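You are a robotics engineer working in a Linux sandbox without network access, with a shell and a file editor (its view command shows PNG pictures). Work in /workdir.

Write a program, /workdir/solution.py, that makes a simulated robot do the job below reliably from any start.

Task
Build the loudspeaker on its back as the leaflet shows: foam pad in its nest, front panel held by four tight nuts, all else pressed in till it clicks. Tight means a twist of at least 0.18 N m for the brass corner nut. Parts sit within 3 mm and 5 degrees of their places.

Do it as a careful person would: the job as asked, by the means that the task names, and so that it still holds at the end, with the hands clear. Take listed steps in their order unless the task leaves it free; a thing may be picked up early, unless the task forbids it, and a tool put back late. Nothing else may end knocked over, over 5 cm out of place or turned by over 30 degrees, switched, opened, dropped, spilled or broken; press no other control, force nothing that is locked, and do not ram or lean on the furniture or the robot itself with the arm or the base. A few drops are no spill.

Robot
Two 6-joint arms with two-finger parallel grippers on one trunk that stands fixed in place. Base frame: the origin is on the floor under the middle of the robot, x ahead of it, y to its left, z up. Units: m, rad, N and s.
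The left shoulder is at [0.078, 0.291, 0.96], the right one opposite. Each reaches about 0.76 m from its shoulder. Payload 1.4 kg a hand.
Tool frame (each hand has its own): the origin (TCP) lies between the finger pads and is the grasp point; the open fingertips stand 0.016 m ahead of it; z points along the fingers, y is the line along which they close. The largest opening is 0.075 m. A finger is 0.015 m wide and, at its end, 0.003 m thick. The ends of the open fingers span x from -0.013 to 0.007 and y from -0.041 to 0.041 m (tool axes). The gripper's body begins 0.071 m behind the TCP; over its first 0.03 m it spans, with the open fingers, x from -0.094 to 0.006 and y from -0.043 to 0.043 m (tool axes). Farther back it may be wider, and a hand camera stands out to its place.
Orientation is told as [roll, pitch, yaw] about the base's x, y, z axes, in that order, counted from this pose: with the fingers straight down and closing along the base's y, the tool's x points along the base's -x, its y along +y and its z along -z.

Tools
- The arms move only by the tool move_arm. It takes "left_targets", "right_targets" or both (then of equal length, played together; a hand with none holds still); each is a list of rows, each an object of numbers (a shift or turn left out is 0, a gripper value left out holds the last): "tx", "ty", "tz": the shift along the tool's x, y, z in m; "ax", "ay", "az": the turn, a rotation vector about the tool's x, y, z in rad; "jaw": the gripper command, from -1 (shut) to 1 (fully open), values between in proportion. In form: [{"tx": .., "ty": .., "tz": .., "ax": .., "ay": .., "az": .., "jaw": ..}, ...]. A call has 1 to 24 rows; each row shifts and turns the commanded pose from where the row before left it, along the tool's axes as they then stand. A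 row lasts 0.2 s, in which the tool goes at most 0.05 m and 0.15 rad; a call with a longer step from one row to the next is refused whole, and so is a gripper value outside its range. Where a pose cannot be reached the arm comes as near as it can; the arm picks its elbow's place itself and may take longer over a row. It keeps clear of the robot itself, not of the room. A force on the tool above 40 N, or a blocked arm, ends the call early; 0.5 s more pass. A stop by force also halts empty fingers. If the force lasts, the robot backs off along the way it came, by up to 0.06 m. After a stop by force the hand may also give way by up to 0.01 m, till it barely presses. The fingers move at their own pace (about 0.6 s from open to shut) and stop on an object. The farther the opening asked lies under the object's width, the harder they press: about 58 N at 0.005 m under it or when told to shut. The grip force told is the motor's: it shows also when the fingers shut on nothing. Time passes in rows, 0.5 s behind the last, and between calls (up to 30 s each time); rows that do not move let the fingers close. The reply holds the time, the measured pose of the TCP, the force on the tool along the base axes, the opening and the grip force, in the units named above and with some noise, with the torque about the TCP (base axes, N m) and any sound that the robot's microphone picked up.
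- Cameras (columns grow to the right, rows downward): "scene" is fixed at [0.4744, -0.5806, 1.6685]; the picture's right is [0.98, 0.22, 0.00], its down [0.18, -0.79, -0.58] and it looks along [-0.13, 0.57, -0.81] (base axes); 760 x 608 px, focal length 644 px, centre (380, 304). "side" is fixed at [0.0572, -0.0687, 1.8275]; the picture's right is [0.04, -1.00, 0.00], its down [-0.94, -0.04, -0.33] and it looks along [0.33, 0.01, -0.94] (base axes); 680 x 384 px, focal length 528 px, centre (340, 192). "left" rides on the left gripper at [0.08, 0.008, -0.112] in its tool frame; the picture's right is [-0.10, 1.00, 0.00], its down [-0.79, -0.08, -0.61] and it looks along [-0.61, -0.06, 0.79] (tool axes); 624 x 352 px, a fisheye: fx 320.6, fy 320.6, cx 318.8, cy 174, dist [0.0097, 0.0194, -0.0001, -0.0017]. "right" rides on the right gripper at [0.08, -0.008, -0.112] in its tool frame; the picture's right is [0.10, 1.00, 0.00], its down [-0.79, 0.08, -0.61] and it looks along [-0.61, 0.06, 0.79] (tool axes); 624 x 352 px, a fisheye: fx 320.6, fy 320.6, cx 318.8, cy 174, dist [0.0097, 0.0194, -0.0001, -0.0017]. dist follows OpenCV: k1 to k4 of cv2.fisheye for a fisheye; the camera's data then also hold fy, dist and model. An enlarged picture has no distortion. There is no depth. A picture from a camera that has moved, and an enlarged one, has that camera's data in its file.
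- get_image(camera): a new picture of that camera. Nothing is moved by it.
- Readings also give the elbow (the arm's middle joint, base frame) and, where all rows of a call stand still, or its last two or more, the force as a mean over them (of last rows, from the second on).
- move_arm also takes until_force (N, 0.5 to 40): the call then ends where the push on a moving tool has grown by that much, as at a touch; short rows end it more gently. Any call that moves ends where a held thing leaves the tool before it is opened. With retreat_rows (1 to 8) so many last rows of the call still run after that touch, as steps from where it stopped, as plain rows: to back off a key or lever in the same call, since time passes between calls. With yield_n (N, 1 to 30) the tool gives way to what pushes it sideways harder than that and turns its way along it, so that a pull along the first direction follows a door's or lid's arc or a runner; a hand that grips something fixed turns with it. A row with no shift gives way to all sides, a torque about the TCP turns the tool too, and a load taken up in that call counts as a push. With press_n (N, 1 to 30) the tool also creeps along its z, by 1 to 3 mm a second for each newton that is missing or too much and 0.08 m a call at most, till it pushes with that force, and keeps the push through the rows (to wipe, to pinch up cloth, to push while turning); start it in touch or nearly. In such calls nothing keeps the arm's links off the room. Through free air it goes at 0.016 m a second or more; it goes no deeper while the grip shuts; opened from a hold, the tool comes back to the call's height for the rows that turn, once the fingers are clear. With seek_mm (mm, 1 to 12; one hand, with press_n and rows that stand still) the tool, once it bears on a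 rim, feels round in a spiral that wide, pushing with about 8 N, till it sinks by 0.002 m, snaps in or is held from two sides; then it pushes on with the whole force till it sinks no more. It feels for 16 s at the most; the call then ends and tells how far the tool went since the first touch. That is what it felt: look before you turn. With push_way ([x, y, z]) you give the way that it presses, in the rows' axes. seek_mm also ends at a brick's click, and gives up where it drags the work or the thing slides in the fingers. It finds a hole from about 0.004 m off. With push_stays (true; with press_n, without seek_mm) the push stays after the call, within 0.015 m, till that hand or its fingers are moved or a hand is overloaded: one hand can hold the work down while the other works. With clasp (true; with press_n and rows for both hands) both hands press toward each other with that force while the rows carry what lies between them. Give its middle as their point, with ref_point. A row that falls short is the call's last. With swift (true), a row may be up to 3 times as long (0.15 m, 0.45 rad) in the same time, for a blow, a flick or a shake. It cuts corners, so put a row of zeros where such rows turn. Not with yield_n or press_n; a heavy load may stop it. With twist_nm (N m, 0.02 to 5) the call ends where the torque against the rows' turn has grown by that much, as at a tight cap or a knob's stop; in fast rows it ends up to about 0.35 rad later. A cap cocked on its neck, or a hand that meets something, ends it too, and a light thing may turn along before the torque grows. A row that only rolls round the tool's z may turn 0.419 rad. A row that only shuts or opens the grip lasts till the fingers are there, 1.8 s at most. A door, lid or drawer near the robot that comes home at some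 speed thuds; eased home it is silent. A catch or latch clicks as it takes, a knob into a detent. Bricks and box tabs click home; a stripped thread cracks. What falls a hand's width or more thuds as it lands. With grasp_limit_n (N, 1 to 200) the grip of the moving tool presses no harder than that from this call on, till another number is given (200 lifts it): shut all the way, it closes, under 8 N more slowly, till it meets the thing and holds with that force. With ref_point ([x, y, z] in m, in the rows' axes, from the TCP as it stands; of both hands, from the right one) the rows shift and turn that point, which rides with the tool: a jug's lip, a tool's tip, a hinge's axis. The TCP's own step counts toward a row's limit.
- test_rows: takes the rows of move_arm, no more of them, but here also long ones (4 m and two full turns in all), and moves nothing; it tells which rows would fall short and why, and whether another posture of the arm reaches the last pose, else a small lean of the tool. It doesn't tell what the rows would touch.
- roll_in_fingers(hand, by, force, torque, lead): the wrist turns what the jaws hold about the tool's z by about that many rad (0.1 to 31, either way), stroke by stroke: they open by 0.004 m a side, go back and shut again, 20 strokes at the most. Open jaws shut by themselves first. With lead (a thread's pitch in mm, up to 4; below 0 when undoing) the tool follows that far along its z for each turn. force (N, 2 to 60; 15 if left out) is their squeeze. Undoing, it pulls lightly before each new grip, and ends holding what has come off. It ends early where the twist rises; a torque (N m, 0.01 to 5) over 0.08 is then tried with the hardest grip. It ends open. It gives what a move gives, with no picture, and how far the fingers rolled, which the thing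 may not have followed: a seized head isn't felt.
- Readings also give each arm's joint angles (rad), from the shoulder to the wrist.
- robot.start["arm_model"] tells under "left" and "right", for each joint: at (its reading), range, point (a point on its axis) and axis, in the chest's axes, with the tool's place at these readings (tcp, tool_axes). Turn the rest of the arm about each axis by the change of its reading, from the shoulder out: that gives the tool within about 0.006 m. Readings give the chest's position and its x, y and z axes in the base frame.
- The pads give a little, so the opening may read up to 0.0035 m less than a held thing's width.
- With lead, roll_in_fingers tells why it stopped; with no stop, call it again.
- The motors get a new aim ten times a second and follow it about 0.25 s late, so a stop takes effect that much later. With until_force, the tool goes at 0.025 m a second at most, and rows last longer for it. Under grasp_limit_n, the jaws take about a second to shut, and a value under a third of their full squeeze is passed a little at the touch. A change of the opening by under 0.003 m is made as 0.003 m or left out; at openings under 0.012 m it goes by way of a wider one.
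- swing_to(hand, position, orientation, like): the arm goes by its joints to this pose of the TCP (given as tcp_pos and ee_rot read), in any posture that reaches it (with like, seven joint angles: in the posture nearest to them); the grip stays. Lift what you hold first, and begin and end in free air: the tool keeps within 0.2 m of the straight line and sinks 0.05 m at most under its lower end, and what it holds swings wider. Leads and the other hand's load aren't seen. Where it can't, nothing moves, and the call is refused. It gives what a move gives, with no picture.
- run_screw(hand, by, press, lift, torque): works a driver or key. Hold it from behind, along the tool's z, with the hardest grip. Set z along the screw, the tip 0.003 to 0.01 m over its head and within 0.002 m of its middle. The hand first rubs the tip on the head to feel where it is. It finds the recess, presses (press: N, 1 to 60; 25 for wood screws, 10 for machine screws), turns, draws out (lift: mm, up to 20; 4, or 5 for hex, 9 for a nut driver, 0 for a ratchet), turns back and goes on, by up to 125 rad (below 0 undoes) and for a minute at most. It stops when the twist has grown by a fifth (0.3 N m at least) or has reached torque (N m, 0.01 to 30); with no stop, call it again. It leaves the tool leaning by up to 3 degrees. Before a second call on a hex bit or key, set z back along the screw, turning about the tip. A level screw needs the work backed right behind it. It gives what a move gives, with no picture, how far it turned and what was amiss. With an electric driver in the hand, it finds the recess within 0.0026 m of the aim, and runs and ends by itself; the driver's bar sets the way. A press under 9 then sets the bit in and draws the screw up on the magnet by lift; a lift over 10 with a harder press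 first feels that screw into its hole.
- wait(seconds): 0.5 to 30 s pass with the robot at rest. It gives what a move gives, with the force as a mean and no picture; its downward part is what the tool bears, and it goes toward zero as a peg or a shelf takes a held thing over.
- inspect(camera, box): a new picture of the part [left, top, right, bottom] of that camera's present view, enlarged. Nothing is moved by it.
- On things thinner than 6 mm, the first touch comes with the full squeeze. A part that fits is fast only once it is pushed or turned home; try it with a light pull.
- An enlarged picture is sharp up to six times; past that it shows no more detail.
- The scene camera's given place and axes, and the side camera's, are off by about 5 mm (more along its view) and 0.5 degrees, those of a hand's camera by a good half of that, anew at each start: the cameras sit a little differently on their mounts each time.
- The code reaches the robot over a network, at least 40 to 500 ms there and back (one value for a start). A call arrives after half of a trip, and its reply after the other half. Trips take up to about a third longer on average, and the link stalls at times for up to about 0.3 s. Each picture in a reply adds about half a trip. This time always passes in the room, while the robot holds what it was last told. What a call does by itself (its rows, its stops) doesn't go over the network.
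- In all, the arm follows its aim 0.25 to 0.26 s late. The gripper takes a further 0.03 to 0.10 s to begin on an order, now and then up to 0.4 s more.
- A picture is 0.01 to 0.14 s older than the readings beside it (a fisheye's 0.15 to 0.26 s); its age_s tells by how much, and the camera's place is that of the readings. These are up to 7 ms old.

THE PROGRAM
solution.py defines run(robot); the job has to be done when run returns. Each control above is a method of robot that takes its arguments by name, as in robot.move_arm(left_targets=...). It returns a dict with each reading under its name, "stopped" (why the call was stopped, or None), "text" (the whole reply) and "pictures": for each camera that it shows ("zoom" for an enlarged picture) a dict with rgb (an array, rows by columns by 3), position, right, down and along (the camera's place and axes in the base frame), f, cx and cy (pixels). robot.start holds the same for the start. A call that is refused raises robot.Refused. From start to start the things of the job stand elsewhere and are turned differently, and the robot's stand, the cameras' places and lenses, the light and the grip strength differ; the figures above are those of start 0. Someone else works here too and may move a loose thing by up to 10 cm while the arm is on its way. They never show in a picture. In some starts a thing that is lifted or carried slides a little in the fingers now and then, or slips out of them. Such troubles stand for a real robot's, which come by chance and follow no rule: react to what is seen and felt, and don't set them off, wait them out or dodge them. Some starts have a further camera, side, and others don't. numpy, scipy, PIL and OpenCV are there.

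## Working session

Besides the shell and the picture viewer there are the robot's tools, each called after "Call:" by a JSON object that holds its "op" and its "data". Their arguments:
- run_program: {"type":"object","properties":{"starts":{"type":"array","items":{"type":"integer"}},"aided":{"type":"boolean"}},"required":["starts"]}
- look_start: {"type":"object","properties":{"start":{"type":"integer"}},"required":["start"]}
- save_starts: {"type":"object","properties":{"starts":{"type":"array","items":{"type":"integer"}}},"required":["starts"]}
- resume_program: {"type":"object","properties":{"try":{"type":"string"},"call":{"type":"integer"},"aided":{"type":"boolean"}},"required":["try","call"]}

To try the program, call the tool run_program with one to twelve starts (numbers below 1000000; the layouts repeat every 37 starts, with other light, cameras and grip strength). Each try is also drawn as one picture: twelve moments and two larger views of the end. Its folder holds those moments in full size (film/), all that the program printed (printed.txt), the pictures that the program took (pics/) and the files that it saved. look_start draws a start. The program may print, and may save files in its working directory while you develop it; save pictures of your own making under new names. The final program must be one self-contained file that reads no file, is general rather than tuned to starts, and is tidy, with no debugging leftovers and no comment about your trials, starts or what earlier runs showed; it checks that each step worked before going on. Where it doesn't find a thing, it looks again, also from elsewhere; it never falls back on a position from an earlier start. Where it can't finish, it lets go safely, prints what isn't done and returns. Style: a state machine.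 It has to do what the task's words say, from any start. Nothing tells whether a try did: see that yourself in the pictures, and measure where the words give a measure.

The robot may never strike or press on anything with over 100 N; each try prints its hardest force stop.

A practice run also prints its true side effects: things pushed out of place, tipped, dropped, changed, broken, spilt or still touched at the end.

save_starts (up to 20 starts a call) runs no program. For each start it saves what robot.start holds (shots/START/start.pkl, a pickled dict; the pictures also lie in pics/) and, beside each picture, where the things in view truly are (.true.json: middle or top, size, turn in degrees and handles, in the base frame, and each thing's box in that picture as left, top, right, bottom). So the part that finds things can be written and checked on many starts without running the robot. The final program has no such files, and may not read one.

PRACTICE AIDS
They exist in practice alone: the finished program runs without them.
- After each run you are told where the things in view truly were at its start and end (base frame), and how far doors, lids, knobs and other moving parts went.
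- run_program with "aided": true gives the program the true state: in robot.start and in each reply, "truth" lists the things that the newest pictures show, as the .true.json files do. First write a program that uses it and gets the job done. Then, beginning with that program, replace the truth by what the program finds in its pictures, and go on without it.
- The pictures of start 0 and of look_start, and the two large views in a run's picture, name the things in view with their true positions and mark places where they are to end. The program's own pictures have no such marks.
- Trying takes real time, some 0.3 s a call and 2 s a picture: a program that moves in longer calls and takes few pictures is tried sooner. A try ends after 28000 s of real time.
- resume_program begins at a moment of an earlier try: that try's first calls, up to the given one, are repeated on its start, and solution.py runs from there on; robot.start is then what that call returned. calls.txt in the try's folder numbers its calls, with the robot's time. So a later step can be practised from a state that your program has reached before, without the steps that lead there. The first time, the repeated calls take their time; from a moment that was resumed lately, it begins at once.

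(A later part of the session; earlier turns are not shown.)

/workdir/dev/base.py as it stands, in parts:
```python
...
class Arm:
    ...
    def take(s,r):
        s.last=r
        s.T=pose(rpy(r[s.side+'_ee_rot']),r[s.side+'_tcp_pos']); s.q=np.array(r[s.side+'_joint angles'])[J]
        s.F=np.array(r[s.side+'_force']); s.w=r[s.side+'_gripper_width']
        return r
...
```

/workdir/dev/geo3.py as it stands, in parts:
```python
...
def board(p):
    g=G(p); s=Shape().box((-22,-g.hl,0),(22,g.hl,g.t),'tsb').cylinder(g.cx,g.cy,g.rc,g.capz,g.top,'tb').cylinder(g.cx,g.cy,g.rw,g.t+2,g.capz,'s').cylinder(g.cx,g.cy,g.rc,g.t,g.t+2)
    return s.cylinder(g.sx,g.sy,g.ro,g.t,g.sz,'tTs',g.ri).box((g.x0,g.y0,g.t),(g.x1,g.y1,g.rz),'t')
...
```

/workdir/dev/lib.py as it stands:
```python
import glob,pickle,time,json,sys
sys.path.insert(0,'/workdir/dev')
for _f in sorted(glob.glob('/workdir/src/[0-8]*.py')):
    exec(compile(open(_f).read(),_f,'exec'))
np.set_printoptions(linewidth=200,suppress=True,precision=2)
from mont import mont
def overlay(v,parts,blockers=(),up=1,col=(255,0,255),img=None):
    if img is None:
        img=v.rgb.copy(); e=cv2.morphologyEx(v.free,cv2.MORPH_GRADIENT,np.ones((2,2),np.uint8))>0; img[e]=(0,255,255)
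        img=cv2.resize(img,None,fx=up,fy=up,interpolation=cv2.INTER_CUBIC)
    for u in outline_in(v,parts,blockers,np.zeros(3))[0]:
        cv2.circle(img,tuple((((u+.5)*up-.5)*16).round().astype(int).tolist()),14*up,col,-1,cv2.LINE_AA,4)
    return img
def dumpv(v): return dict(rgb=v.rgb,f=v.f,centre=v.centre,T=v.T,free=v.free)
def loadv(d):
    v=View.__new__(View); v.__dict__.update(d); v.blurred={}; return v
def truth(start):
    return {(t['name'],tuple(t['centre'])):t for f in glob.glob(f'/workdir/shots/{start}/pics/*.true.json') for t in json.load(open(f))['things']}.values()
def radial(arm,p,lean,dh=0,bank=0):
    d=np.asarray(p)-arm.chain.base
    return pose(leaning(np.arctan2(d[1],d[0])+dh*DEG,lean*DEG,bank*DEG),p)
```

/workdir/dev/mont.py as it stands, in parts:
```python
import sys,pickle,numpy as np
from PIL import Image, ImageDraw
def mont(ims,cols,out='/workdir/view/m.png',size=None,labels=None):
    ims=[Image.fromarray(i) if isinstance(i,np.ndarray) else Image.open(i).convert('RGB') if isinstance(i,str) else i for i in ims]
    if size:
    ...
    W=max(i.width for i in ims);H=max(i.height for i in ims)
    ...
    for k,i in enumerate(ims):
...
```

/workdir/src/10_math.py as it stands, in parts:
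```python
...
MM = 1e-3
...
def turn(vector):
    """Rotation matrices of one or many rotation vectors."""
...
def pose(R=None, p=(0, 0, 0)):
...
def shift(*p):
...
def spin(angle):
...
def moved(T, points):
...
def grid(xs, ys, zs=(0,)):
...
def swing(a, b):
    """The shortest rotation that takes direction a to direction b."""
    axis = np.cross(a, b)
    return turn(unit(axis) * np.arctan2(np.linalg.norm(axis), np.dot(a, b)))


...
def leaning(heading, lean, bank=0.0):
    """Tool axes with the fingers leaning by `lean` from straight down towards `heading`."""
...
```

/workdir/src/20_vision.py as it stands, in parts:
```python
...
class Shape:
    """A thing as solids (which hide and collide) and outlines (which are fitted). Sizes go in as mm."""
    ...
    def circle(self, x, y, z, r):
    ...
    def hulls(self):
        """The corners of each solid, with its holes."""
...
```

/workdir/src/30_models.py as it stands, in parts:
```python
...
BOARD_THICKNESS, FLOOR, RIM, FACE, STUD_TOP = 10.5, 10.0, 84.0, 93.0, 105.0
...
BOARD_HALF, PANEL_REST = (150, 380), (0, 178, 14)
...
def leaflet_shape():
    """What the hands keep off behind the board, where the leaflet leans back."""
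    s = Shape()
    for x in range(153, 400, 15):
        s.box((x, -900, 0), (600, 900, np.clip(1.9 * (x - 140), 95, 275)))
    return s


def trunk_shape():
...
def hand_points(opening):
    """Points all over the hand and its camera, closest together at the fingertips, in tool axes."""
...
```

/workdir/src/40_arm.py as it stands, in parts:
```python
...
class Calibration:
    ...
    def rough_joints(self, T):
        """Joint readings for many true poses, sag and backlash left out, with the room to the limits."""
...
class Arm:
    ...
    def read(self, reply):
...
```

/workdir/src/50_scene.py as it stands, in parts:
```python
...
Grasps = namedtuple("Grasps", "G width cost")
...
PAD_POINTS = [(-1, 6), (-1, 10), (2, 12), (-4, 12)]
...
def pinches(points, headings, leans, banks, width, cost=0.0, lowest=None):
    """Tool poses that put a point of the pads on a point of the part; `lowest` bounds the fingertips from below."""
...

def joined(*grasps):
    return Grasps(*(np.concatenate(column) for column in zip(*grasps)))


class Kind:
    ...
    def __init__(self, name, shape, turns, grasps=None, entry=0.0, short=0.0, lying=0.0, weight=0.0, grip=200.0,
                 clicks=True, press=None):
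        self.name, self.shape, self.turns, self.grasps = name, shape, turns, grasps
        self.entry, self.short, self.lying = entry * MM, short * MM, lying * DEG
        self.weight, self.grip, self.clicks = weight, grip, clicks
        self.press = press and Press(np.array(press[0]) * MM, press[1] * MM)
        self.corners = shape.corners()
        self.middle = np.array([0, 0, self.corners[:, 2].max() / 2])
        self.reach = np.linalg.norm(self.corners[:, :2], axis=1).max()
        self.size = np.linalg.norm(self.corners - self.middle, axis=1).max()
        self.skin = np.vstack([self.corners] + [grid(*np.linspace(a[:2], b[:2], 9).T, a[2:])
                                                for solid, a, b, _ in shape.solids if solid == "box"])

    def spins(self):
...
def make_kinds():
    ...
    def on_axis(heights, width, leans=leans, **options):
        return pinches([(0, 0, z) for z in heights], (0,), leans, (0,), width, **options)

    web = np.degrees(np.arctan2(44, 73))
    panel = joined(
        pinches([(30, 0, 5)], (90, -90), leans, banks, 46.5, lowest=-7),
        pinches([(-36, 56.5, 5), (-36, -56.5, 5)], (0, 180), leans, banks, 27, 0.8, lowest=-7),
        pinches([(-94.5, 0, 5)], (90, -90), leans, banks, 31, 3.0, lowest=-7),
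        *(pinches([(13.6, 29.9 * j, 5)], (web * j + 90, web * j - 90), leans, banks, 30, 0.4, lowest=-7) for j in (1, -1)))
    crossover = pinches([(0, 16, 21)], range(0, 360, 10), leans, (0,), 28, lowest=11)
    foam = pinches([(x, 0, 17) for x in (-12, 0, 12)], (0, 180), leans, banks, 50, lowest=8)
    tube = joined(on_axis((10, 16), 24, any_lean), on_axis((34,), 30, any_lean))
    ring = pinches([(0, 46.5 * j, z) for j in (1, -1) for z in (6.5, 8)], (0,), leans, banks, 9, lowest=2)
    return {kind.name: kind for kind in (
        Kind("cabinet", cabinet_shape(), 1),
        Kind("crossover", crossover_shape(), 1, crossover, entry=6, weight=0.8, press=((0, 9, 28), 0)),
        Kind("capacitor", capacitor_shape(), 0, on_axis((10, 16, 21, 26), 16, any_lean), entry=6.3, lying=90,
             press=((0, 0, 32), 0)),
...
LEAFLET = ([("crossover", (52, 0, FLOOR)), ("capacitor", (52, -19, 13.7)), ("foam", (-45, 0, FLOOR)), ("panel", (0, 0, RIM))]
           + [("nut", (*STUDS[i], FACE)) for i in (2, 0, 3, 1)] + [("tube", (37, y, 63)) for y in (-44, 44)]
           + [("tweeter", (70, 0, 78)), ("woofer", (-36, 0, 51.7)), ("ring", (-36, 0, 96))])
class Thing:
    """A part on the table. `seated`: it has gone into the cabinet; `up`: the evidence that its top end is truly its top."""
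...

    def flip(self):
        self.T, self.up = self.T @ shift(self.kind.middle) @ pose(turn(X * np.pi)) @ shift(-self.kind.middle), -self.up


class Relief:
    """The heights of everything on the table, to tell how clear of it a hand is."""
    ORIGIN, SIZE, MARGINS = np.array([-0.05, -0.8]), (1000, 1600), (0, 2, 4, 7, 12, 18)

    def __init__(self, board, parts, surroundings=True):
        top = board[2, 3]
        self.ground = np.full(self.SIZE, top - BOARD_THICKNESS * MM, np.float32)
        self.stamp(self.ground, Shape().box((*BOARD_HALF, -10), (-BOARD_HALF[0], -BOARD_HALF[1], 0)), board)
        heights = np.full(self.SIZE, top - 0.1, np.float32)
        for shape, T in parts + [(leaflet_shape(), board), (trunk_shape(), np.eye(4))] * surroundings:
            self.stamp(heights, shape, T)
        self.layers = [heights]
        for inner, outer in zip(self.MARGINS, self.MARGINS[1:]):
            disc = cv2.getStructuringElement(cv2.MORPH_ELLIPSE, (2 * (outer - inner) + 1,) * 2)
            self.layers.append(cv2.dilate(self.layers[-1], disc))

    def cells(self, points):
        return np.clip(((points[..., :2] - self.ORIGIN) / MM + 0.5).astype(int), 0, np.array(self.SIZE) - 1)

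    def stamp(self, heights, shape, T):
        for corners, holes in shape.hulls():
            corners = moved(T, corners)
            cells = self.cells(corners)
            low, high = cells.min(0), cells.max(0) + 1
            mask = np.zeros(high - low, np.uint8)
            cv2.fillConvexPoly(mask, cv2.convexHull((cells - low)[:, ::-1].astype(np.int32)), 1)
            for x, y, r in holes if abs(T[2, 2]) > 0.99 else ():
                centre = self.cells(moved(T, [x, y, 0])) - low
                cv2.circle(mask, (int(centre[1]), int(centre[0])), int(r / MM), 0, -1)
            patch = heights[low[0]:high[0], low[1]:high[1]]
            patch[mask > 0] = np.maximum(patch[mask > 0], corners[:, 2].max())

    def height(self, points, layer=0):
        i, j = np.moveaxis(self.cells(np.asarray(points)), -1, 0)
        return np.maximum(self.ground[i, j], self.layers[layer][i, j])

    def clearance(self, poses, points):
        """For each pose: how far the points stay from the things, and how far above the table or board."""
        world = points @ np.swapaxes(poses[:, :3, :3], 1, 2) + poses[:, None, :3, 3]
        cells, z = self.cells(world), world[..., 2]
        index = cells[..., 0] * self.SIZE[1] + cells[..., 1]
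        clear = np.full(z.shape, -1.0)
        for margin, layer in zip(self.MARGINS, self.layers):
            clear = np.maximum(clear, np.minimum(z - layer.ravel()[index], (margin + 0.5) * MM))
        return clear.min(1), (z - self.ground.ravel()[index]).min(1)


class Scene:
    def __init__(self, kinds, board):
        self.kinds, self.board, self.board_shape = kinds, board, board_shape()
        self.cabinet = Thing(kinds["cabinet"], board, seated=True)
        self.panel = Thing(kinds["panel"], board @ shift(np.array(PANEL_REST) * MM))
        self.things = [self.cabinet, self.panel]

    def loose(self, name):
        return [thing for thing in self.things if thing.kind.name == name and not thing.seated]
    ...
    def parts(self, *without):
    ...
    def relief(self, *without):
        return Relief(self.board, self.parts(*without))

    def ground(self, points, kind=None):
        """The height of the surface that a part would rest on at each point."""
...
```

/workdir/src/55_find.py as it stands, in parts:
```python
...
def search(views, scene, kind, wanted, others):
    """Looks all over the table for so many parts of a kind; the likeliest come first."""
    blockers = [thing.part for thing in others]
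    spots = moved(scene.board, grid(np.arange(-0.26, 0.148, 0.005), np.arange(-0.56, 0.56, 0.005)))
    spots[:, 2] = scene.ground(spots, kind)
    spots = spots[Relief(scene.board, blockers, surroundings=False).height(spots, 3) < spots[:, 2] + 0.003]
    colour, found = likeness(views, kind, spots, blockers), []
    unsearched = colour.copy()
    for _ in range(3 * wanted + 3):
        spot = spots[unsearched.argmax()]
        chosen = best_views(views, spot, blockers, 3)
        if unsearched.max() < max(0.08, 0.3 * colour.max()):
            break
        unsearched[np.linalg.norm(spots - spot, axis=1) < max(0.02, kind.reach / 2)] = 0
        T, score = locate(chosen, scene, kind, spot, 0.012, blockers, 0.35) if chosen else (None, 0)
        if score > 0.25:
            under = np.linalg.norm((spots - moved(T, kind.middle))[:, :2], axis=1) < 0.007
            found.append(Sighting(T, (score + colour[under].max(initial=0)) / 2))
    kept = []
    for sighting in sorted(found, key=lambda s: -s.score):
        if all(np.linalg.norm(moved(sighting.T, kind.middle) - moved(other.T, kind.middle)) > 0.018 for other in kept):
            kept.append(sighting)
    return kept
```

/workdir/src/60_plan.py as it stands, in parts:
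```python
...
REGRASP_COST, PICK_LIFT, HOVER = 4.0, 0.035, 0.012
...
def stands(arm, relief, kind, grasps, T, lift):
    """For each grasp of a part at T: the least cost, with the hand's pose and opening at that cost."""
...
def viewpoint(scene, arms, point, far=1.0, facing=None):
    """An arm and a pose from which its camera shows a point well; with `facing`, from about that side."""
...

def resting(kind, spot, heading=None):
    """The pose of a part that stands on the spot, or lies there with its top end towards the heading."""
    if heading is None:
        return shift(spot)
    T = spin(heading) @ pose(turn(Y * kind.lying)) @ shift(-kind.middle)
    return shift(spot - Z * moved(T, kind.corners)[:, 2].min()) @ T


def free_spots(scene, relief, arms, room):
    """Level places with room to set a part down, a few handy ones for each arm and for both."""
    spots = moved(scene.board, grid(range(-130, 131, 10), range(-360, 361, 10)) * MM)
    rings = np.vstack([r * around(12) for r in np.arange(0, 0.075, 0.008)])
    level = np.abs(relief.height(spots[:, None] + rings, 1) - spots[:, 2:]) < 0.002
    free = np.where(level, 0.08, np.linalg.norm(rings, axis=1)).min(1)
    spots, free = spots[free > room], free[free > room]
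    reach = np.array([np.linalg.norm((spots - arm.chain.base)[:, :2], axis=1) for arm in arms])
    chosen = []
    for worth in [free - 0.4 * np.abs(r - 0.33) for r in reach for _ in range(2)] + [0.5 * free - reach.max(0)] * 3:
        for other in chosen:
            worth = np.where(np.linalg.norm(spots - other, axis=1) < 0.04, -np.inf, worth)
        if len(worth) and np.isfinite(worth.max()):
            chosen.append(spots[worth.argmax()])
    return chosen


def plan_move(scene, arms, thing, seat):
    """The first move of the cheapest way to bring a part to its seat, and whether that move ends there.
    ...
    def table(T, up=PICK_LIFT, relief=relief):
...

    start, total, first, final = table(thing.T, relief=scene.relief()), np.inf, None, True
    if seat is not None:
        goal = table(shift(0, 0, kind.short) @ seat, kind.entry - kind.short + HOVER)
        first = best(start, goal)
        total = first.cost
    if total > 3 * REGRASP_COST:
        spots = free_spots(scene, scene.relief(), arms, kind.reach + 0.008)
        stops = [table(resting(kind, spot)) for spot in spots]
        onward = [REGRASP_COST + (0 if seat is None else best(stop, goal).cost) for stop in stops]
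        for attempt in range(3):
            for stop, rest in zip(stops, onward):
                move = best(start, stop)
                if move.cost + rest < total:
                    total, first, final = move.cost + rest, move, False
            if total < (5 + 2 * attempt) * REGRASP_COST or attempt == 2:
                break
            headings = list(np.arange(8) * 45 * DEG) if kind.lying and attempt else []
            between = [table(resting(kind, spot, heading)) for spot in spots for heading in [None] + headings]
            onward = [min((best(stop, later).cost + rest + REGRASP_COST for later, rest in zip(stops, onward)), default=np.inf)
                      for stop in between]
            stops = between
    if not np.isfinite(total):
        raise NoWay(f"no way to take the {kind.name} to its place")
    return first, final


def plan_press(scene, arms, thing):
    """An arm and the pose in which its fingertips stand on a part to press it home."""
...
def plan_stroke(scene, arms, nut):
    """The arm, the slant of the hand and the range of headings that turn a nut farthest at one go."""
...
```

View /workdir/view/a.jpg

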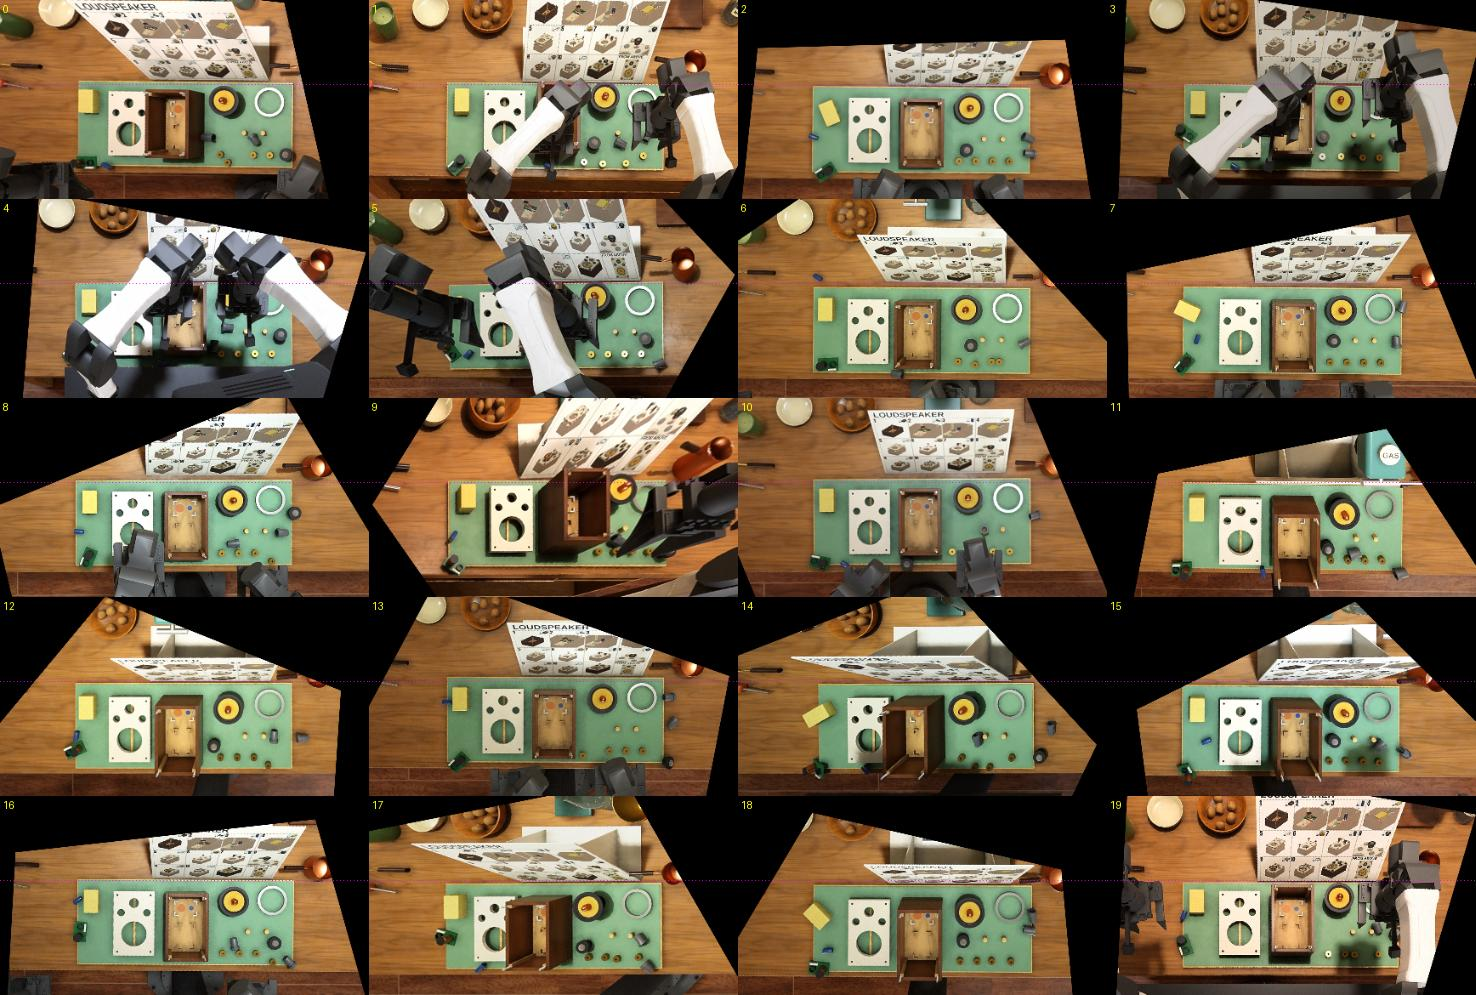

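```bash
cd /workdir; grep -h -E "^==|hover|entered|  down|push|result|width" runs/01[4-7]_start2/printed.txt runs/023_start2/printed.txt | cut -c1-150 | head -90; head -5 runs/024_start0/calls.txt | cut -c1-200; tail -3 runs/024_start0/calls.txt | cut -c1-200; grep -h -i -o "stopped[^]]*" runs/02[0-3]*/printed.txt | cut -c1-160 | sort | uniq -c | sort -rn | head
```

```text
== crossover 0
  width 0.028 52.3 []
  hover -140/1/1 False [ 0.24 -0.5  10.15] [-19.53   2.11   4.55]
  entered [ 0.41 -1.07  6.97] [-1.6  0.9  0. ] []
  down [-0.79  0.11 -0.14] [-1.2  0.5  0.5] []
  push crossover 3 [-0.54  1.09 -1.08] [ 2.6 -1.   6.5] []
  push crossover 6 [-1.36  1.78 -2.33] [-0.7 -0.4  8. ] []
  push crossover 10 [-1.72  2.36 -3.6 ] [ 0.5 -0.4 12.3] []
  push crossover 15 [-2.31  1.88 -6.08] [ 0.2 -1.4 18. ] ['heard: snap']
  push crossover 20 [-4.21  2.38 -8.94] [-2.5  0.5 23.3] []
  push crossover 26 [ -6.53   3.73 -15.42] [ 2.  -2.1 26.6] []
  push crossover 31 [ -7.02   3.06 -17.41] [ 1.6 -3.1 32.4] []
  result [-0.47 -0.04 -1.46] 0.2167059048305826
== capacitor 0
  width 0.0143 52.4 []
  width 0.015 52.0 []
  hover -75/25/-0 False [ 0.05 -0.43 10.71] [    8.58     6.32 -2357.23]
  entered [-0.71 -1.49  7.31] [-1.3 -0.3  0.5] []
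  down [-0.12 -0.41  4.3 ] [ 3.6 -1.3  2.1] []
  push capacitor 3 [-0.5  -0.61  3.32] [ 0.5 -0.3  4.7] []
  push capacitor 6 [-1.11 -0.6   2.33] [ 1.6 -1.4 10.2] []
  push capacitor 10 [-1.62 -0.17  1.18] [ 1.1 -1.3 12.6] []
  push capacitor 15 [-3.58  0.24 -0.95] [ 2.  -1.9 19. ] []
  push capacitor 20 [-5.57  1.29 -3.76] [ 1.8 -2.3 23.8] []
  push capacitor 26 [ -7.5    2.22 -10.14] [ 2.1 -1.8 27.7] []
  push capacitor 31 [ -8.29   2.25 -12.49] [ 2.4 -2.6 33.6] []
  result [0.06 1.25 0.59] 0.10891704767885407
== foam 0
  width 0.0381 8.4 []
== capacitor 0
  width 0.0147 51.8 []
  width 0.015 52.1 []
  hover -75/23/-1 False [0.68 0.92 7.73] [    1.67     3.9  -2355.99]
  entered [1.58 0.31 6.3 ] [-3.1  1.6  0.5] []
  down [ 2.05 -0.01  6.27] [ 3.8 -0.5  3.4] []
  push capacitor 3 [2.24 1.13 5.8 ] [-0.4 -1.6  4.5] []
  push capacitor 6 [2.53 1.51 4.82] [ 1.9 -1.3 11.5] []
  push capacitor 10 [2.36 2.56 3.46] [ 2.1 -0.5 15.4] []
  push capacitor 15 [0.68 2.81 1.92] [ 1.   1.1 18.9] []
  push capacitor 20 [-1.63  4.02 -1.59] [-0.3  0.8 21.2] []
  push capacitor 26 [-3.38  5.18 -7.16] [ 2.   0.2 26.6] []
  push capacitor 31 [ -5.8    2.98 -10.15] [ 1.1  0.3 32.4] []
  result [-0.26  1.01  5.37] 0.3035406536035517
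== foam 0
  width 0.0423 2.8 []
left_gripper_width: 0.0392
right_gripper_width: 0.0749
== capacitor 0
  width 0.015 51.6 []
  width 0.0143 51.9 []
  hover -75/26/0 False [ 1.   -0.88 10.78] [ 23.96  -9.66 533.05]
  entered [-0.36 -0.11  5.59] [-2.7  1.6 -0.2] []
  down [ 0.64 -0.43  0.71] [ 2.8 -1.8  2.2] []
  push capacitor 3 [ 0.11 -0.94 -0.34] [1.4 0.  4.7] []
  push capacitor 6 [-0.17 -0.52 -1.84] [ 2.5 -1.2 11. ] []
  push capacitor 10 [-1.01  0.25 -3.91] [ 1.8 -2.1 14.9] ['heard: snap']
  result [-0.33  0.15 -0.62] 0.43356384554665267
== foam 0
  width 0.043 3.1 []
  hover 0/12/-1 True [-0.1   0.14 10.03] [   1.66   -0.52 3141.21]
  entered [-1.53  0.99  5.72] [-2.4  1.8  1.1] []
  down [ 1.53 -0.47  1.45] [ 2.6 -2.9  0.5] []
  push foam 3 [1.91 0.25 0.59] [ 1.1 -0.9  2. ] []
  result [ 7.55  0.12 -0.57] 0.6089864608415532
== panel 0
  width 0.0325 51.4 []
  hover -57/11/-0 False [-1.26  0.78 23.11] [ 6.89  4.35 -5.77]
  entered [-1.62  0.27 22.25] [-2.3  0.6  0.5] []
  down [-0.54  0.03 20.87] [ 3.3 -0.7  5.5] []
  push panel 3 [-0.02  3.1  10.74] [ 0.8 -0.8  0.4] []
  push panel 6 [-0.04  3.84  0.36] [ 0.6 -1.7  5.3] []
  push panel 10 [ 0.34  4.49 -2.43] [-1.5 -2.1 10.8] []
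  result [ 0.4   0.04 -0.95] 0.6537510505033828
== nut 2
  width 0.021 52.4 []
  hover -60/-0/1 False [ 0.64 -0.07 17.37] [  4.05   2.18 517.35]
  entered [ 0.08 -0.98 12.5 ] [-1.5 -0.6 -0.7] []
  down [ 1.3  -1.74  9.43] [ 3.5  2.2 -0.9] []
  push nut 2 [ 2.01 -2.58  9.31] [-0.2 -0.8  3.5] []
  push nut 4 [ 2.31 -3.02  8.99] [ 0.1 -0.4  4.4] []
== tweeter 0
  width 0.043 52.4 []
  hover -150/-17/2 True [-0.47  0.07 17.78] [  -2.71    3.28 1589.9 ]
  entered [-0.62  1.01 11.45] [-1.4  1.8  0.6] []
  down [-0.84  1.23 -0.43] [-0.4 -0.2  2.7] []
  push tweeter 3 [-1.7  -1.06 -1.5 ] [ 0.7 -0.7  6.3] []
  push tweeter 6 [-2.49 -1.17 -2.97] [-0.4 -0.1 11.1] []
  push tweeter 10 [-3.38 -0.74 -4.42] [ 1.  -1.7 16.2] []
  push tweeter 15 [-4.3  -0.88 -6.19] [-0.3  0.9 18.2] []
  push tweeter 20 [-5.67 -0.01 -9.91] [ 0.2  0.3 23.1] []
1 1.7 s swing_to
2 2.8 s swing_to
3 4.1 s move_arm
4 5.5 s move_arm
5 5.6 s get_image
94 151.4 s move_arm
95 151.5 s inspect
96 152.6 s wait
      2 Stopped(reply["stopped"
      1 stopped in row 6 (right hand): the torque grew by the amount asked; the commanded pose is now the measured one'
      1 Stopped: stopped in row 19 (right hand): the held thing left the tool; the commanded pose is now the measured one
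      1 Stopped: stopped in row 1 (right hand): the held thing left the tool; the commanded pose is now the measured one
```

```bash
cd /workdir; python3 - <<'EOF'
import re
def sub(path, old, new, count=1):
    s=open(path).read(); assert old in s, (path, old); open(path,'w').write(s.replace(old,new,count))

sub('src/30_models.py','''    """What the hands keep off behind the board, where the leaflet leans back."""
    s = Shape()
    for x in range(153, 400, 15):
        s.box((x, -900, 0), (600, 900, np.clip(1.9 * (x - 140), 95, 275)))
    return s''','''    """What the hands keep off behind the board, where the leaflet leans back."""
    s = Shape().box((270, -900, 0), (600, 900, 95))
    for x in range(153, 260, 15):
        s.box((x, -900, 0), (600, 160, np.clip(1.9 * (x - 140), 95, 275)))
    return s.box((270, -900, 0), (600, 160, 275))''')

s=open('src/50_scene.py').read()
a=s.index('class Relief:'); b=s.index('class Scene:')
s=s[:a]+'''class Relief:
    """The heights of everything on the table, to tell how clear of it a hand is."""
    ORIGIN, SIZE, MARGINS, UNIT = np.array([0, -0.7]), (850, 1400), (0, 2, 4, 7, 12, 18), 1e-4

    def __init__(self, board, parts):
        self.ground = np.full(self.SIZE, (board[2, 3] - BOARD_THICKNESS * MM) / self.UNIT, np.int16)
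        self.stamp(self.ground, Shape().box((*BOARD_HALF, -10), (-BOARD_HALF[0], -BOARD_HALF[1], 0)), board)
        self.layers = [np.zeros(self.SIZE, np.int16)]
        for shape, T in parts:
            self.stamp(self.layers[0], shape, T)
        for inner, outer in zip(self.MARGINS, self.MARGINS[1:]):
            disc = cv2.getStructuringElement(cv2.MORPH_ELLIPSE, (2 * (outer - inner) + 1,) * 2)
            self.layers.append(cv2.dilate(self.layers[-1], disc))

    def cells(self, points):
        return np.clip(((points[..., :2] - self.ORIGIN) / MM + 0.5).astype(int), 0, np.array(self.SIZE) - 1)

    def stamp(self, heights, shape, T):
        for corners, holes in shape.hulls():
            corners = moved(T, corners)
            cells = self.cells(corners)
            low, high = cells.min(0), cells.max(0) + 1
            mask = np.zeros(high - low, np.uint8)
            cv2.fillConvexPoly(mask, cv2.convexHull((cells - low)[:, ::-1].astype(np.int32)), 1)
            for x, y, r in holes if abs(T[2, 2]) > 0.99 else ():
                centre = self.cells(moved(T, [x, y, 0])) - low
                cv2.circle(mask, (int(centre[1]), int(centre[0])), int(r / MM), 0, -1)
            patch = heights[low[0]:high[0], low[1]:high[1]]
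            patch[mask > 0] = np.maximum(patch[mask > 0], corners[:, 2].max() / self.UNIT)

    def height(self, points, layer=0):
        i, j = np.moveaxis(self.cells(np.asarray(points)), -1, 0)
        return np.maximum(self.ground[i, j], self.layers[layer][i, j]) * self.UNIT

    def clearance(self, poses, points):
        """For each pose: how far the points stay from the things, and how far above the table or board."""
        result = np.zeros((2, len(poses)))
        for first in range(0, len(poses), 200):
            some = poses[first:first + 200]
            world = points @ np.swapaxes(some[:, :3, :3], 1, 2) + some[:, None, :3, 3]
            index, z = self.cells(world) @ (self.SIZE[1], 1), world[..., 2]
            clear = np.max([np.minimum(z - layer.take(index) * self.UNIT, (margin + 0.5) * MM)
                            for margin, layer in zip(self.MARGINS, self.layers)], 0)
            result[:, first:first + 200] = clear.min(1), (z - self.ground.take(index) * self.UNIT).min(1)
        return result


'''+s[b:]
open('src/50_scene.py','w').write(s)
sub('src/50_scene.py','''        self.things = [self.cabinet, self.panel]
''','''        self.things = [self.cabinet, self.panel]
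        self.trunk, self.leaflet = (trunk_shape(), np.eye(4)), (leaflet_shape(), board)
''')
sub('src/50_scene.py','return Relief(self.board, self.parts(*without))','return Relief(self.board, self.parts(*without) + [self.trunk, self.leaflet])')
sub('src/50_scene.py','''    def flip(self):''','''    def update(self, T):
        """Takes a new pose; of those that look the same, the one nearest to the old."""
        if self.kind.name == "capacitor" and T[:3, 2] @ self.T[:3, 2] < 0:
            T = T @ self.kind.overturn
        if self.kind.turns:
            self.T = max(T @ self.kind.spins(), key=lambda same: same[:3, 0] @ self.T[:3, 0])
        else:
            self.T = pose(swing(self.T[:3, 2], T[:3, 2]) @ self.T[:3, :3], T[:3, 3])

    def flip(self):''')
sub('src/50_scene.py','self.T, self.up = self.T @ shift(self.kind.middle) @ pose(turn(X * np.pi)) @ shift(-self.kind.middle), -self.up','self.T, self.up = self.T @ self.kind.overturn, -self.up')
sub('src/50_scene.py','''        self.reach = np''','''        self.overturn = pose(turn(X * np.pi), 2 * self.middle)
        self.reach = np''')
sub('src/10_math.py','''    axis = np.cross(a, b)
    return turn(''','''    axis = np.cross(a, b) + 1e-9 * np.cross(a, (1, 2, 3))
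    return turn(''')
sub('src/55_find.py','''    spots = moved(scene.board, grid(np.arange(-0.26, 0.148, 0.005), np.arange(-0.56, 0.56, 0.005)))
    spots[:, 2] = scene.ground(spots, kind)
    spots = spots[Relief(scene.board, blockers, surroundings=False).height(spots, 3) < spots[:, 2] + 0.003]
''','''    spots = moved(scene.board, grid(np.arange(-0.26, 0.27, 0.005), np.arange(-0.56, 0.56, 0.005)))
    spots[:, 2] = scene.ground(spots, kind)
    spots = spots[Relief(scene.board, blockers + [scene.leaflet]).height(spots, 3) < spots[:, 2] + 0.003]
''')
sub('src/60_plan.py','(trunk_shape(), np.eye(4))]','scene.trunk]')
EOF
grep -n "banks" src/50_scene.py; cat dev/c2.py dev/c3.py
```

```text
11:def pinches(points, headings, leans, banks, width, cost=0.0, lowest=None):
13:    rows = np.array([(*p, h, lean, bank, *pad) for p in points for h in headings for lean in leans for bank in banks
58:    leans, banks, any_lean = range(-20, 51, 5), (-10, 0, 10), range(-135, 136, 5)
65:        pinches([(30, 0, 5)], (90, -90), leans, banks, 46.5, lowest=-7),
66:        pinches([(-36, 56.5, 5), (-36, -56.5, 5)], (0, 180), leans, banks, 27, 0.8, lowest=-7),
67:        pinches([(-94.5, 0, 5)], (90, -90), leans, banks, 31, 3.0, lowest=-7),
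68:        *(pinches([(13.6, 29.9 * j, 5)], (web * j + 90, web * j - 90), leans, banks, 30, 0.4, lowest=-7) for j in (1, -1)))
70:    foam = pinches([(x, 0, 17) for x in (-12, 0, 12)], (0, 180), leans, banks, 50, lowest=8)
72:    ring = pinches([(0, 46.5 * j, z) for j in (1, -1) for z in (6.5, 8)], (0,), leans, banks, 9, lowest=2)
from d24 import *
K=make_kinds()
for s in range(12):
    D=data(s); W=D['W']; marks=[(K['cabinet'].shape,W),(board_shape(),W),(K['panel'].shape,W@shift(0,.178,.014))]; out=[]; ims=[]
    for d in D['views']:
        if d['tag']!='cal': continue
        v=unpack(d); f=fit([v],marks,W[:3,3],spreads(np.eye(3)*1e-4,np.eye(3)*1e-4),search=False)
        out.append('%s%.2f/%d'%(d['side'][0],f.score,f.count)); ims.append(overlay(v,marks))
    print(s,*out)
    if s==7: mont(ims[:8],4,out='/workdir/view/a.jpg',size=450)
from d24 import *
K=make_kinds(); res=[]
for s in range(12):
    D=data(s); W=D['W']; marks=[(K['cabinet'].shape,W),(board_shape(),W),(K['panel'].shape,W@shift(0,.178,.014))]; st=pickle.load(open(f'/workdir/shots/{s}/start.pkl','rb'))
    for side in('right','left'):
        d=[d for d in D['views'] if d['tag']=='cal' and d['side']==side][0]; C=Calibration(Chain(st,side)); tw=np.linalg.cholesky(C.doubt(d['q'],d['way'])); hand=C.true(d['q'],d['way']); out=[]
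        v=unpack(d); T0=v.T
        if s==7 and side=='right': v.T=d['raw']; f=fit_hard([v],marks,hand[:3,3],tw); T0=inv(f.move)@v.T; out.append('raw %.2f'%f.score)
        for k in range(4):
            x=tw@RNG.normal(size=6)*1.2; v.T=pose(turn(x[3:]),hand[:3,3]+x[:3])@shift(-hand[:3,3])@T0; t=time.time()
            f=fit_hard([v],marks,hand[:3,3],tw); out.append('%.2f(%.0f,%.1fs)'%(f.score,np.linalg.norm((inv(f.move)@v.T-T0)[:3,3])*1000,time.time()-t))
        print(s,side,*out)
```

```bash
cd /workdir; python3 - <<'EOF'
s=open('src/50_scene.py').read()
a=s.index('def pinches'); b=s.index('def joined')
s=s[:a]+'''def pinches(points, headings, leans, width, cost=0.0, lowest=-np.inf):
    """Tool poses that put a point of the pads on a point of the part; `lowest` bounds the fingertips from below."""
    rows = np.array([(*p, h, lean, *pad) for p in points for h in headings for lean in leans for pad in PAD_POINTS], float)
    R = leaning(*(rows[:, 3:5].T * DEG))
    p = rows[:, :3] - np.einsum("nij,nj->ni", R[..., [0, 2]], rows[:, 5:])
    keep = (p[:, 2:] + R[:, 2, [0, 2]] @ np.array([(-6.5, 6.5), (14, 16)])).min(1) >= lowest
    return Grasps(pose(R, p * MM)[keep], np.full(keep.sum(), width * MM), cost + 0.06 * (rows[keep, 6] - 6))


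'''+s[b:]
s=s.replace('leans, banks, any_lean = range(-20, 51, 5), (-10, 0, 10), range(-135, 136, 5)','leans, any_lean = range(-35, 56, 5), range(-135, 136, 5)').replace('leans, banks,','leans,').replace('(0,), leans, (0,), width','(0,), leans, width').replace('leans, (0,), 28','leans, 28')
open('src/50_scene.py','w').write(s)
EOF
cat > dev/t4.py <<'EOF'
from lib import *
NAMES={'pad':'foam','board':'crossover'}
def hl(T):
    h=np.degrees(np.arctan2(-T[0,1],T[1,1])); f=spin(-h*DEG)[:3,:3]@T[:3,2]; return '%.0f/%.0f/%.0f'%(h,np.degrees(np.arctan2(f[0],-f[2])),np.degrees(np.arcsin(T[2,1])))
K=make_kinds()
class Fake:
    def __init__(s,st): s.start=st
def setup(s):
    st=pickle.load(open(f'/workdir/shots/{s}/start.pkl','rb')); arms=[Arm(Fake(st),x) for x in('left','right')]; tr=list(truth(s))
    c=[t for t in tr if 'cabinet' in t['name']][0]['centre']; W=shift(c[0],c[1],.7705); S=Scene(K,W)
    for t in tr:
        n=t['name'].split()[-1]; n=NAMES.get(n,n)
        if n in K and n not in('cabinet','panel') and 'work' not in t['name']:
            k=K[n]; T=shift(t['centre'])@spin((t['yaw']+90)*DEG)@pose(turn(Y*t['tilt']*DEG))@shift(-k.middle)
            if k.lying and t['tilt']>45: T=shift(t['centre'])@spin((t['yaw'])*DEG)@pose(turn(Y*t['tilt']*DEG))@shift(-k.middle) if 0 else T
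            S.things.append(Thing(k,T))
    return arms,S,W
if __name__=='__main__':
  for s in map(int,sys.argv[1:]):
    arms,S,W=setup(s)
    out=[]; t0=time.time()
    for n,seat in LEAFLET:
        seat=W@shift(np.array(seat)*MM); L=S.loose(n)
        if not L: out.append(n[:3]+' none'); continue
        t=L[0]; txt=''
        try:
            viewpoint(S,arms,t.middle)
            for i in range(5):
                m,fin=plan_move(S,arms,t,seat); txt+=m.arm.side[0]+'%.0f'%m.cost; t.T=m.place.T@inv(m.G)
                if fin: break
        except Trouble as e: txt+='!!'+str(e)[:8]
        t.T=seat; t.seated=True
        try:
            if n=='nut': k=plan_stroke(S,arms,t); txt+='[%s %.0f/%.0f %.0f]'%(k.arm.side[0],k.lean/DEG,k.bank/DEG,(k.first-k.last)/DEG)
            else: plan_press(S,arms,t)
        except Trouble as e: txt+='!P'
        out.append(n[:2]+' '+txt)
    print(s,np.round(W[:2,3],2),*out,'%.0fs'%(time.time()-t0),flush=True)
EOF
cd dev; export OMP_NUM_THREADS=1 OPENBLAS_NUM_THREADS=1; (timeout 500 python3 t4.py 0 1 2 3 4 5 6 7 8 9 > /tmp/a.txt 2>&1 &  timeout 500 python3 t4.py 10 11 12 13 14 15 16 17 18 19 > /tmp/b.txt 2>&1; wait); cat /tmp/a.txt /tmp/b.txt
```

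```text
0 [0.48 0.04] cr l4 ca l6 fo l3 pa l2 nu r1[l 0/0 210] nu l3[l 45/0 130] nu r2[l 0/0 210] nu r4[r 45/0 100] tu r5 tu !!no way t tw r10 wo r2 ri r2 10s
1 [ 0.48 -0.01] cr l9 ca l2l7 fo l2 pa l2 nu r2[r 0/0 210] nu l3[l 40/0 110] nu r2[l 0/0 210] nu r3[r 45/0 120] tu r1r4 tu r5 tw r6 wo r2 ri r2 18s
2 [0.48 0.04] cr l3 ca l7l2 fo l3 pa l2 nu r1[l 0/0 210] nu l4[l 45/0 130] nu r2[l 0/0 210] nu r4[r 45/0 100] tu r7 tu r1r4 tw l6 wo r2 ri r2 12s
3 [ 0.38 -0.01] cr l3 ca l1l6 fo l2 pa l2 nu l2[l 0/0 210] nu l2[l 10/0 210] nu r2[l 0/0 210] nu r2[r 10/0 210] tu r5 tu r4 tw r3 wo r2 ri r2 14s
4 [0.33 0.04] cr l2 ca !!no way t fo l3 pa l2 nu l6[l 0/0 210] nu l2[l 0/0 210] nu r2[l 0/0 210] nu r2[r 5/0 210] tu l1l4 tu r5 tw r3 wo r2 ri r2 23s
5 [0.43 0.04] cr l3 ca l5l2 fo l3 pa l2 nu r1[l 0/0 210] nu l2[l 20/0 150] nu r2[l 0/0 210] nu r3[r 40/0 130] tu l4 tu r5 tw r8 wo r2 ri r2 6s
6 [ 0.48 -0.01] cr l5 ca l10l5l3 fo l2 pa l2 nu r1[r 0/0 210] nu l3[l 40/0 110] nu r2[l 0/0 210] nu r3[r 45/0 120] tu r5 tu r8 tw r6 wo r2 ri r2 14s
7 [ 0.43 -0.11] cr !!no way t ca r5r1 fo l3 pa l2 nu r1[r 0/0 210] nu r2[r 35/0 140] nu r1[l 0/0 210] nu r2[r 10/0 210] tu r1r4 tu r4 tw r3 wo r1 ri r2 13s
8 [0.43 0.09] cr l2 ca l1l7 fo l3 pa l2 nu l1[l 0/0 210] nu l2[l 10/0 200] nu l2[l 0/0 210] nu l3[l 40/0 140] tu r1l4 tu l4 tw r9 wo r2 ri r2 20s
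9 [0.48 0.04] cr l4 ca l1l6 fo l3 pa l2 nu r1[l 0/0 210] nu l3[l 45/0 130] nu r2[l 0/0 210] nu r4[r 45/0 100] tu r7 tu r9l3 tw r10 wo r2 ri r2 13s
10 [ 0.48 -0.06] cr l9 ca l5r2 fo l3 pa l2 nu r1[r 0/0 210] nu r4[l 45/0 100] nu r1[l 0/0 210] nu r3[r 40/0 130] tu r2 tu r2r5 tw r5 wo r2 ri r2 12s
11 [0.53 0.04] cr l1l5 ca l2l7 fo l4 pa l2 nu r2[r 5/0 210] nu l4[l 45/0 90] nu r3[l 0/0 210] nu r5[r 45/0 60] tu r5 tu r6 tw r1l10 wo r3 ri r2 11s
12 [0.53 0.04] cr l1l5 ca l1l6 fo l4 pa l2 nu r2[r 5/0 210] nu l4[l 45/0 90] nu r3[l 0/0 210] nu r5[r 45/0 60] tu r5 tu r6 tw r1l10 wo r3 ri r2 11s
13 [ 0.43 -0.01] cr l2 ca l1l6 fo l2 pa l2 nu l2[r 0/0 210] nu l3[l 35/0 140] nu r1[l 0/0 210] nu r2[r 30/0 140] tu r2r5 tu r1r4 tw r5 wo r2 ri r2 27s
14 [0.38 0.04] cr l7 ca l2l6 fo l3 pa l2 nu r1[l 0/0 210] nu l2[l 5/0 210] nu r2[l 0/0 210] nu r2[r 25/0 160] tu r5 tu l2l4 tw r4 wo r2 ri r2 21s
15 [ 0.38 -0.01] cr !!no way t ca l1l6 fo l2 pa l2 nu r1[l 0/0 210] nu l2[l 10/0 210] nu r1[l 0/0 210] nu r2[r 10/0 210] tu r5 tu r2r4 tw r3 wo r2 ri r2 20s
16 [0.43 0.04] cr l2 ca l6 fo l3 pa l2 nu r1[l 0/0 210] nu l2[l 20/0 150] nu r2[l 0/0 210] nu r3[r 40/0 130] tu r1r4 tu r8 tw r8 wo r2 ri r2 11s
17 [ 0.48 -0.01] cr l5 ca l9l3 fo l2 pa l2 nu r2[r 0/0 210] nu l3[l 40/0 110] nu r2[l 0/0 210] nu r3[r 45/0 120] tu r5 tu r7 tw r6 wo r2 ri r2 5s
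18 [ 0.43 -0.01] cr l2 ca l1l5l2 fo l2 pa l2 nu r1[r 0/0 210] nu l3[l 35/0 140] nu r1[l 0/0 210] nu r2[r 30/0 140] tu r5 tu r6 tw r5 wo r2 ri r2 15s
19 [ 0.38 -0.11] cr l5 ca l2l6 fo l3 pa l2 nu r1[r 0/0 210] nu r2[r 10/0 210] nu r1[l 0/0 210] nu r1[r 0/0 210] tu r6 tu r11 tw r3 wo r1 ri r2 14s
```

```bash
cd /workdir; python3 - <<'EOF'
s=open('src/60_plan.py').read()
a=s.index('def resting'); b=s.index('def free_spots')
s=s[:a]+'''def restings(kind, spots, lying=False):
    """Poses of a part that stands on one of the spots or, if allowed, lies there."""
    yaws = spin(np.arange(8) * 45 * DEG)
    poses = list(yaws[:8 // kind.turns] if kind.turns else yaws[:1])
    if lying and kind.lying:
        T = pose(turn(Y * kind.lying)) @ shift(-kind.middle)
        poses += list(yaws @ shift(-Z * moved(T, kind.corners)[:, 2].min()) @ T)
    return [shift(spot) @ T for spot in spots for T in poses]


'''+s[b:]
s=s.replace('stops = [table(resting(kind, spot)) for spot in spots]','stops = [table(T) for T in restings(kind, spots)]')
s=s.replace('''            headings = list(np.arange(8) * 45 * DEG) if kind.lying and attempt else []
            between = [table(resting(kind, spot, heading)) for spot in spots for heading in [None] + headings]
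''','''            between = stops + [table(T) for T in restings(kind, spots, attempt > 0) if T[2, 2] < 0.9]
''')
open('src/60_plan.py','w').write(s)
EOF
cat > dev/t7.py <<'EOF'
from t4 import *
for s,n,i in ((0,'tube',1),(4,'capacitor',0),(7,'crossover',0),(15,'crossover',0)):
    arms,S,W=setup(s); t=S.loose(n)[i]; print(s,n,t.middle,t.T[:3,2])
    for m,seat in LEAFLET:
        if m==n: break
        u=S.loose(m)[0]; u.T=W@shift(np.array(seat)*MM); u.seated=True
    rel=S.relief(); k=t.kind
    for a in arms:
        c,P,o=stands(a,rel,k,k.grasps,t.T,PICK_LIFT); g=c.argmin(); print('  ',a.side,np.isfinite(c).sum(),c[g],hl(P[g]),o[g])
        poses=(t.T@k.spins()[None]@k.grasps.G[:,None]).reshape(-1,4,4); poses=poses[(poses[:,2,2]<-.45)&(abs(poses[:,2,1])<.6)]
        room=np.minimum(*(a.calibration.rough_joints(shift(0,0,u)@poses)[1] for u in(0,.035))); poses=poses[room>.04]
        if len(poses):
            cl,ab=rel.clearance(poses,hand_points(k.grasps.width.min()+.011)); j=np.argmax(np.minimum(cl,ab)); print('      reachable',len(poses),cl[j]*1000,ab[j]*1000,hl(poses[j]))
            w=moved(poses[j],hand_points(k.grasps.width.min()+.011)); bad=w[:,2]<rel.height(w,1); print('      bad',hand_points(k.grasps.width.min()+.011)[bad][:3]*1000,w[bad][:3])
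    t0=time.time()
    try: m,f=plan_move(S,arms,t,W@shift(np.array(seat)*MM)); print('   plan',m.cost,f,time.time()-t0)
    except Trouble as e: print('   ',e,time.time()-t0)
EOF
cd dev; export OMP_NUM_THREADS=1 OPENBLAS_NUM_THREADS=1; python3 t7.py
```

```text
0 tube [ 0.43 -0.05  0.79] [-0.99  0.07  0.1 ]
   left 0 inf 176/141/0 0.0
      reachable 637 -27.970701438794766 -1.8624842818472098 -7/37/30
      bad [[ -0.25 -17.5   16.  ]
 [  7.   -17.5   16.  ]
 [  7.    20.5   16.  ]] [[ 0.44 -0.06  0.77]
 [ 0.44 -0.06  0.77]
 [ 0.44 -0.03  0.79]]
   right 0 inf 176/141/0 0.0
      reachable 829 -0.08479529466232094 0.34181315521253364 -7/4/30
      bad [[ -7.5  -17.5   16.  ]
 [ -0.25 -17.5   16.  ]
 [ -0.25  20.5   16.  ]] [[ 0.44 -0.06  0.77]
 [ 0.44 -0.06  0.77]
 [ 0.44 -0.03  0.79]]
    no way to take the tube to its place 4.192744493484497
4 capacitor [0.19 0.12 0.78] [-0.89  0.45  0.  ]
   left 0 inf 153/135/0 0.0
      reachable 1571 -23.038108617476126 0.05955509406530002 -27/5/-15
      bad [[-40.86 -13.5  -23.  ]
 [-52.69 -13.5  -34.  ]
 [-52.69 -21.65 -34.  ]] [[0.21 0.1  0.82]
 [0.23 0.1  0.83]
 [0.22 0.1  0.83]]
   right 0 inf 153/135/0 0.0
      reachable 2053 -20.975168883454522 -0.9530381766998941 153/21/15
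      bad [[  7.  -13.5  16. ]
 [  7.  -16.5  16. ]
 [-68.2  24.5 -46. ]] [[0.2  0.13 0.77]
 [0.2  0.13 0.77]
 [0.15 0.14 0.86]]
    no way to take the capacitor to its place 6.465209007263184
7 crossover [0.31 0.27 0.79] [0. 0. 1.]
   left 1327 0.5700698407734086 -71/0/0 0.05
      reachable 1449 4.500000000000001 16.315874295615316 -131/-35/0
      bad [] []
   right 59 1.837577157329754 79/35/0 0.05
      reachable 107 4.500000000000001 15.321884179091306 29/40/0
      bad [] []
    no way to take the crossover to its place 0.1609971523284912
15 crossover [0.22 0.35 0.78] [-0.14  0.36  0.92]
   left 102 3.630039033052487 32/-15/-23 0.05
      reachable 1395 2.032191681998974 16.232191681998962 -69/3/0
      bad [] []
   right 0 inf 111/-58/0 0.0
    no way to take the crossover to its place 0.2182939052581787
```

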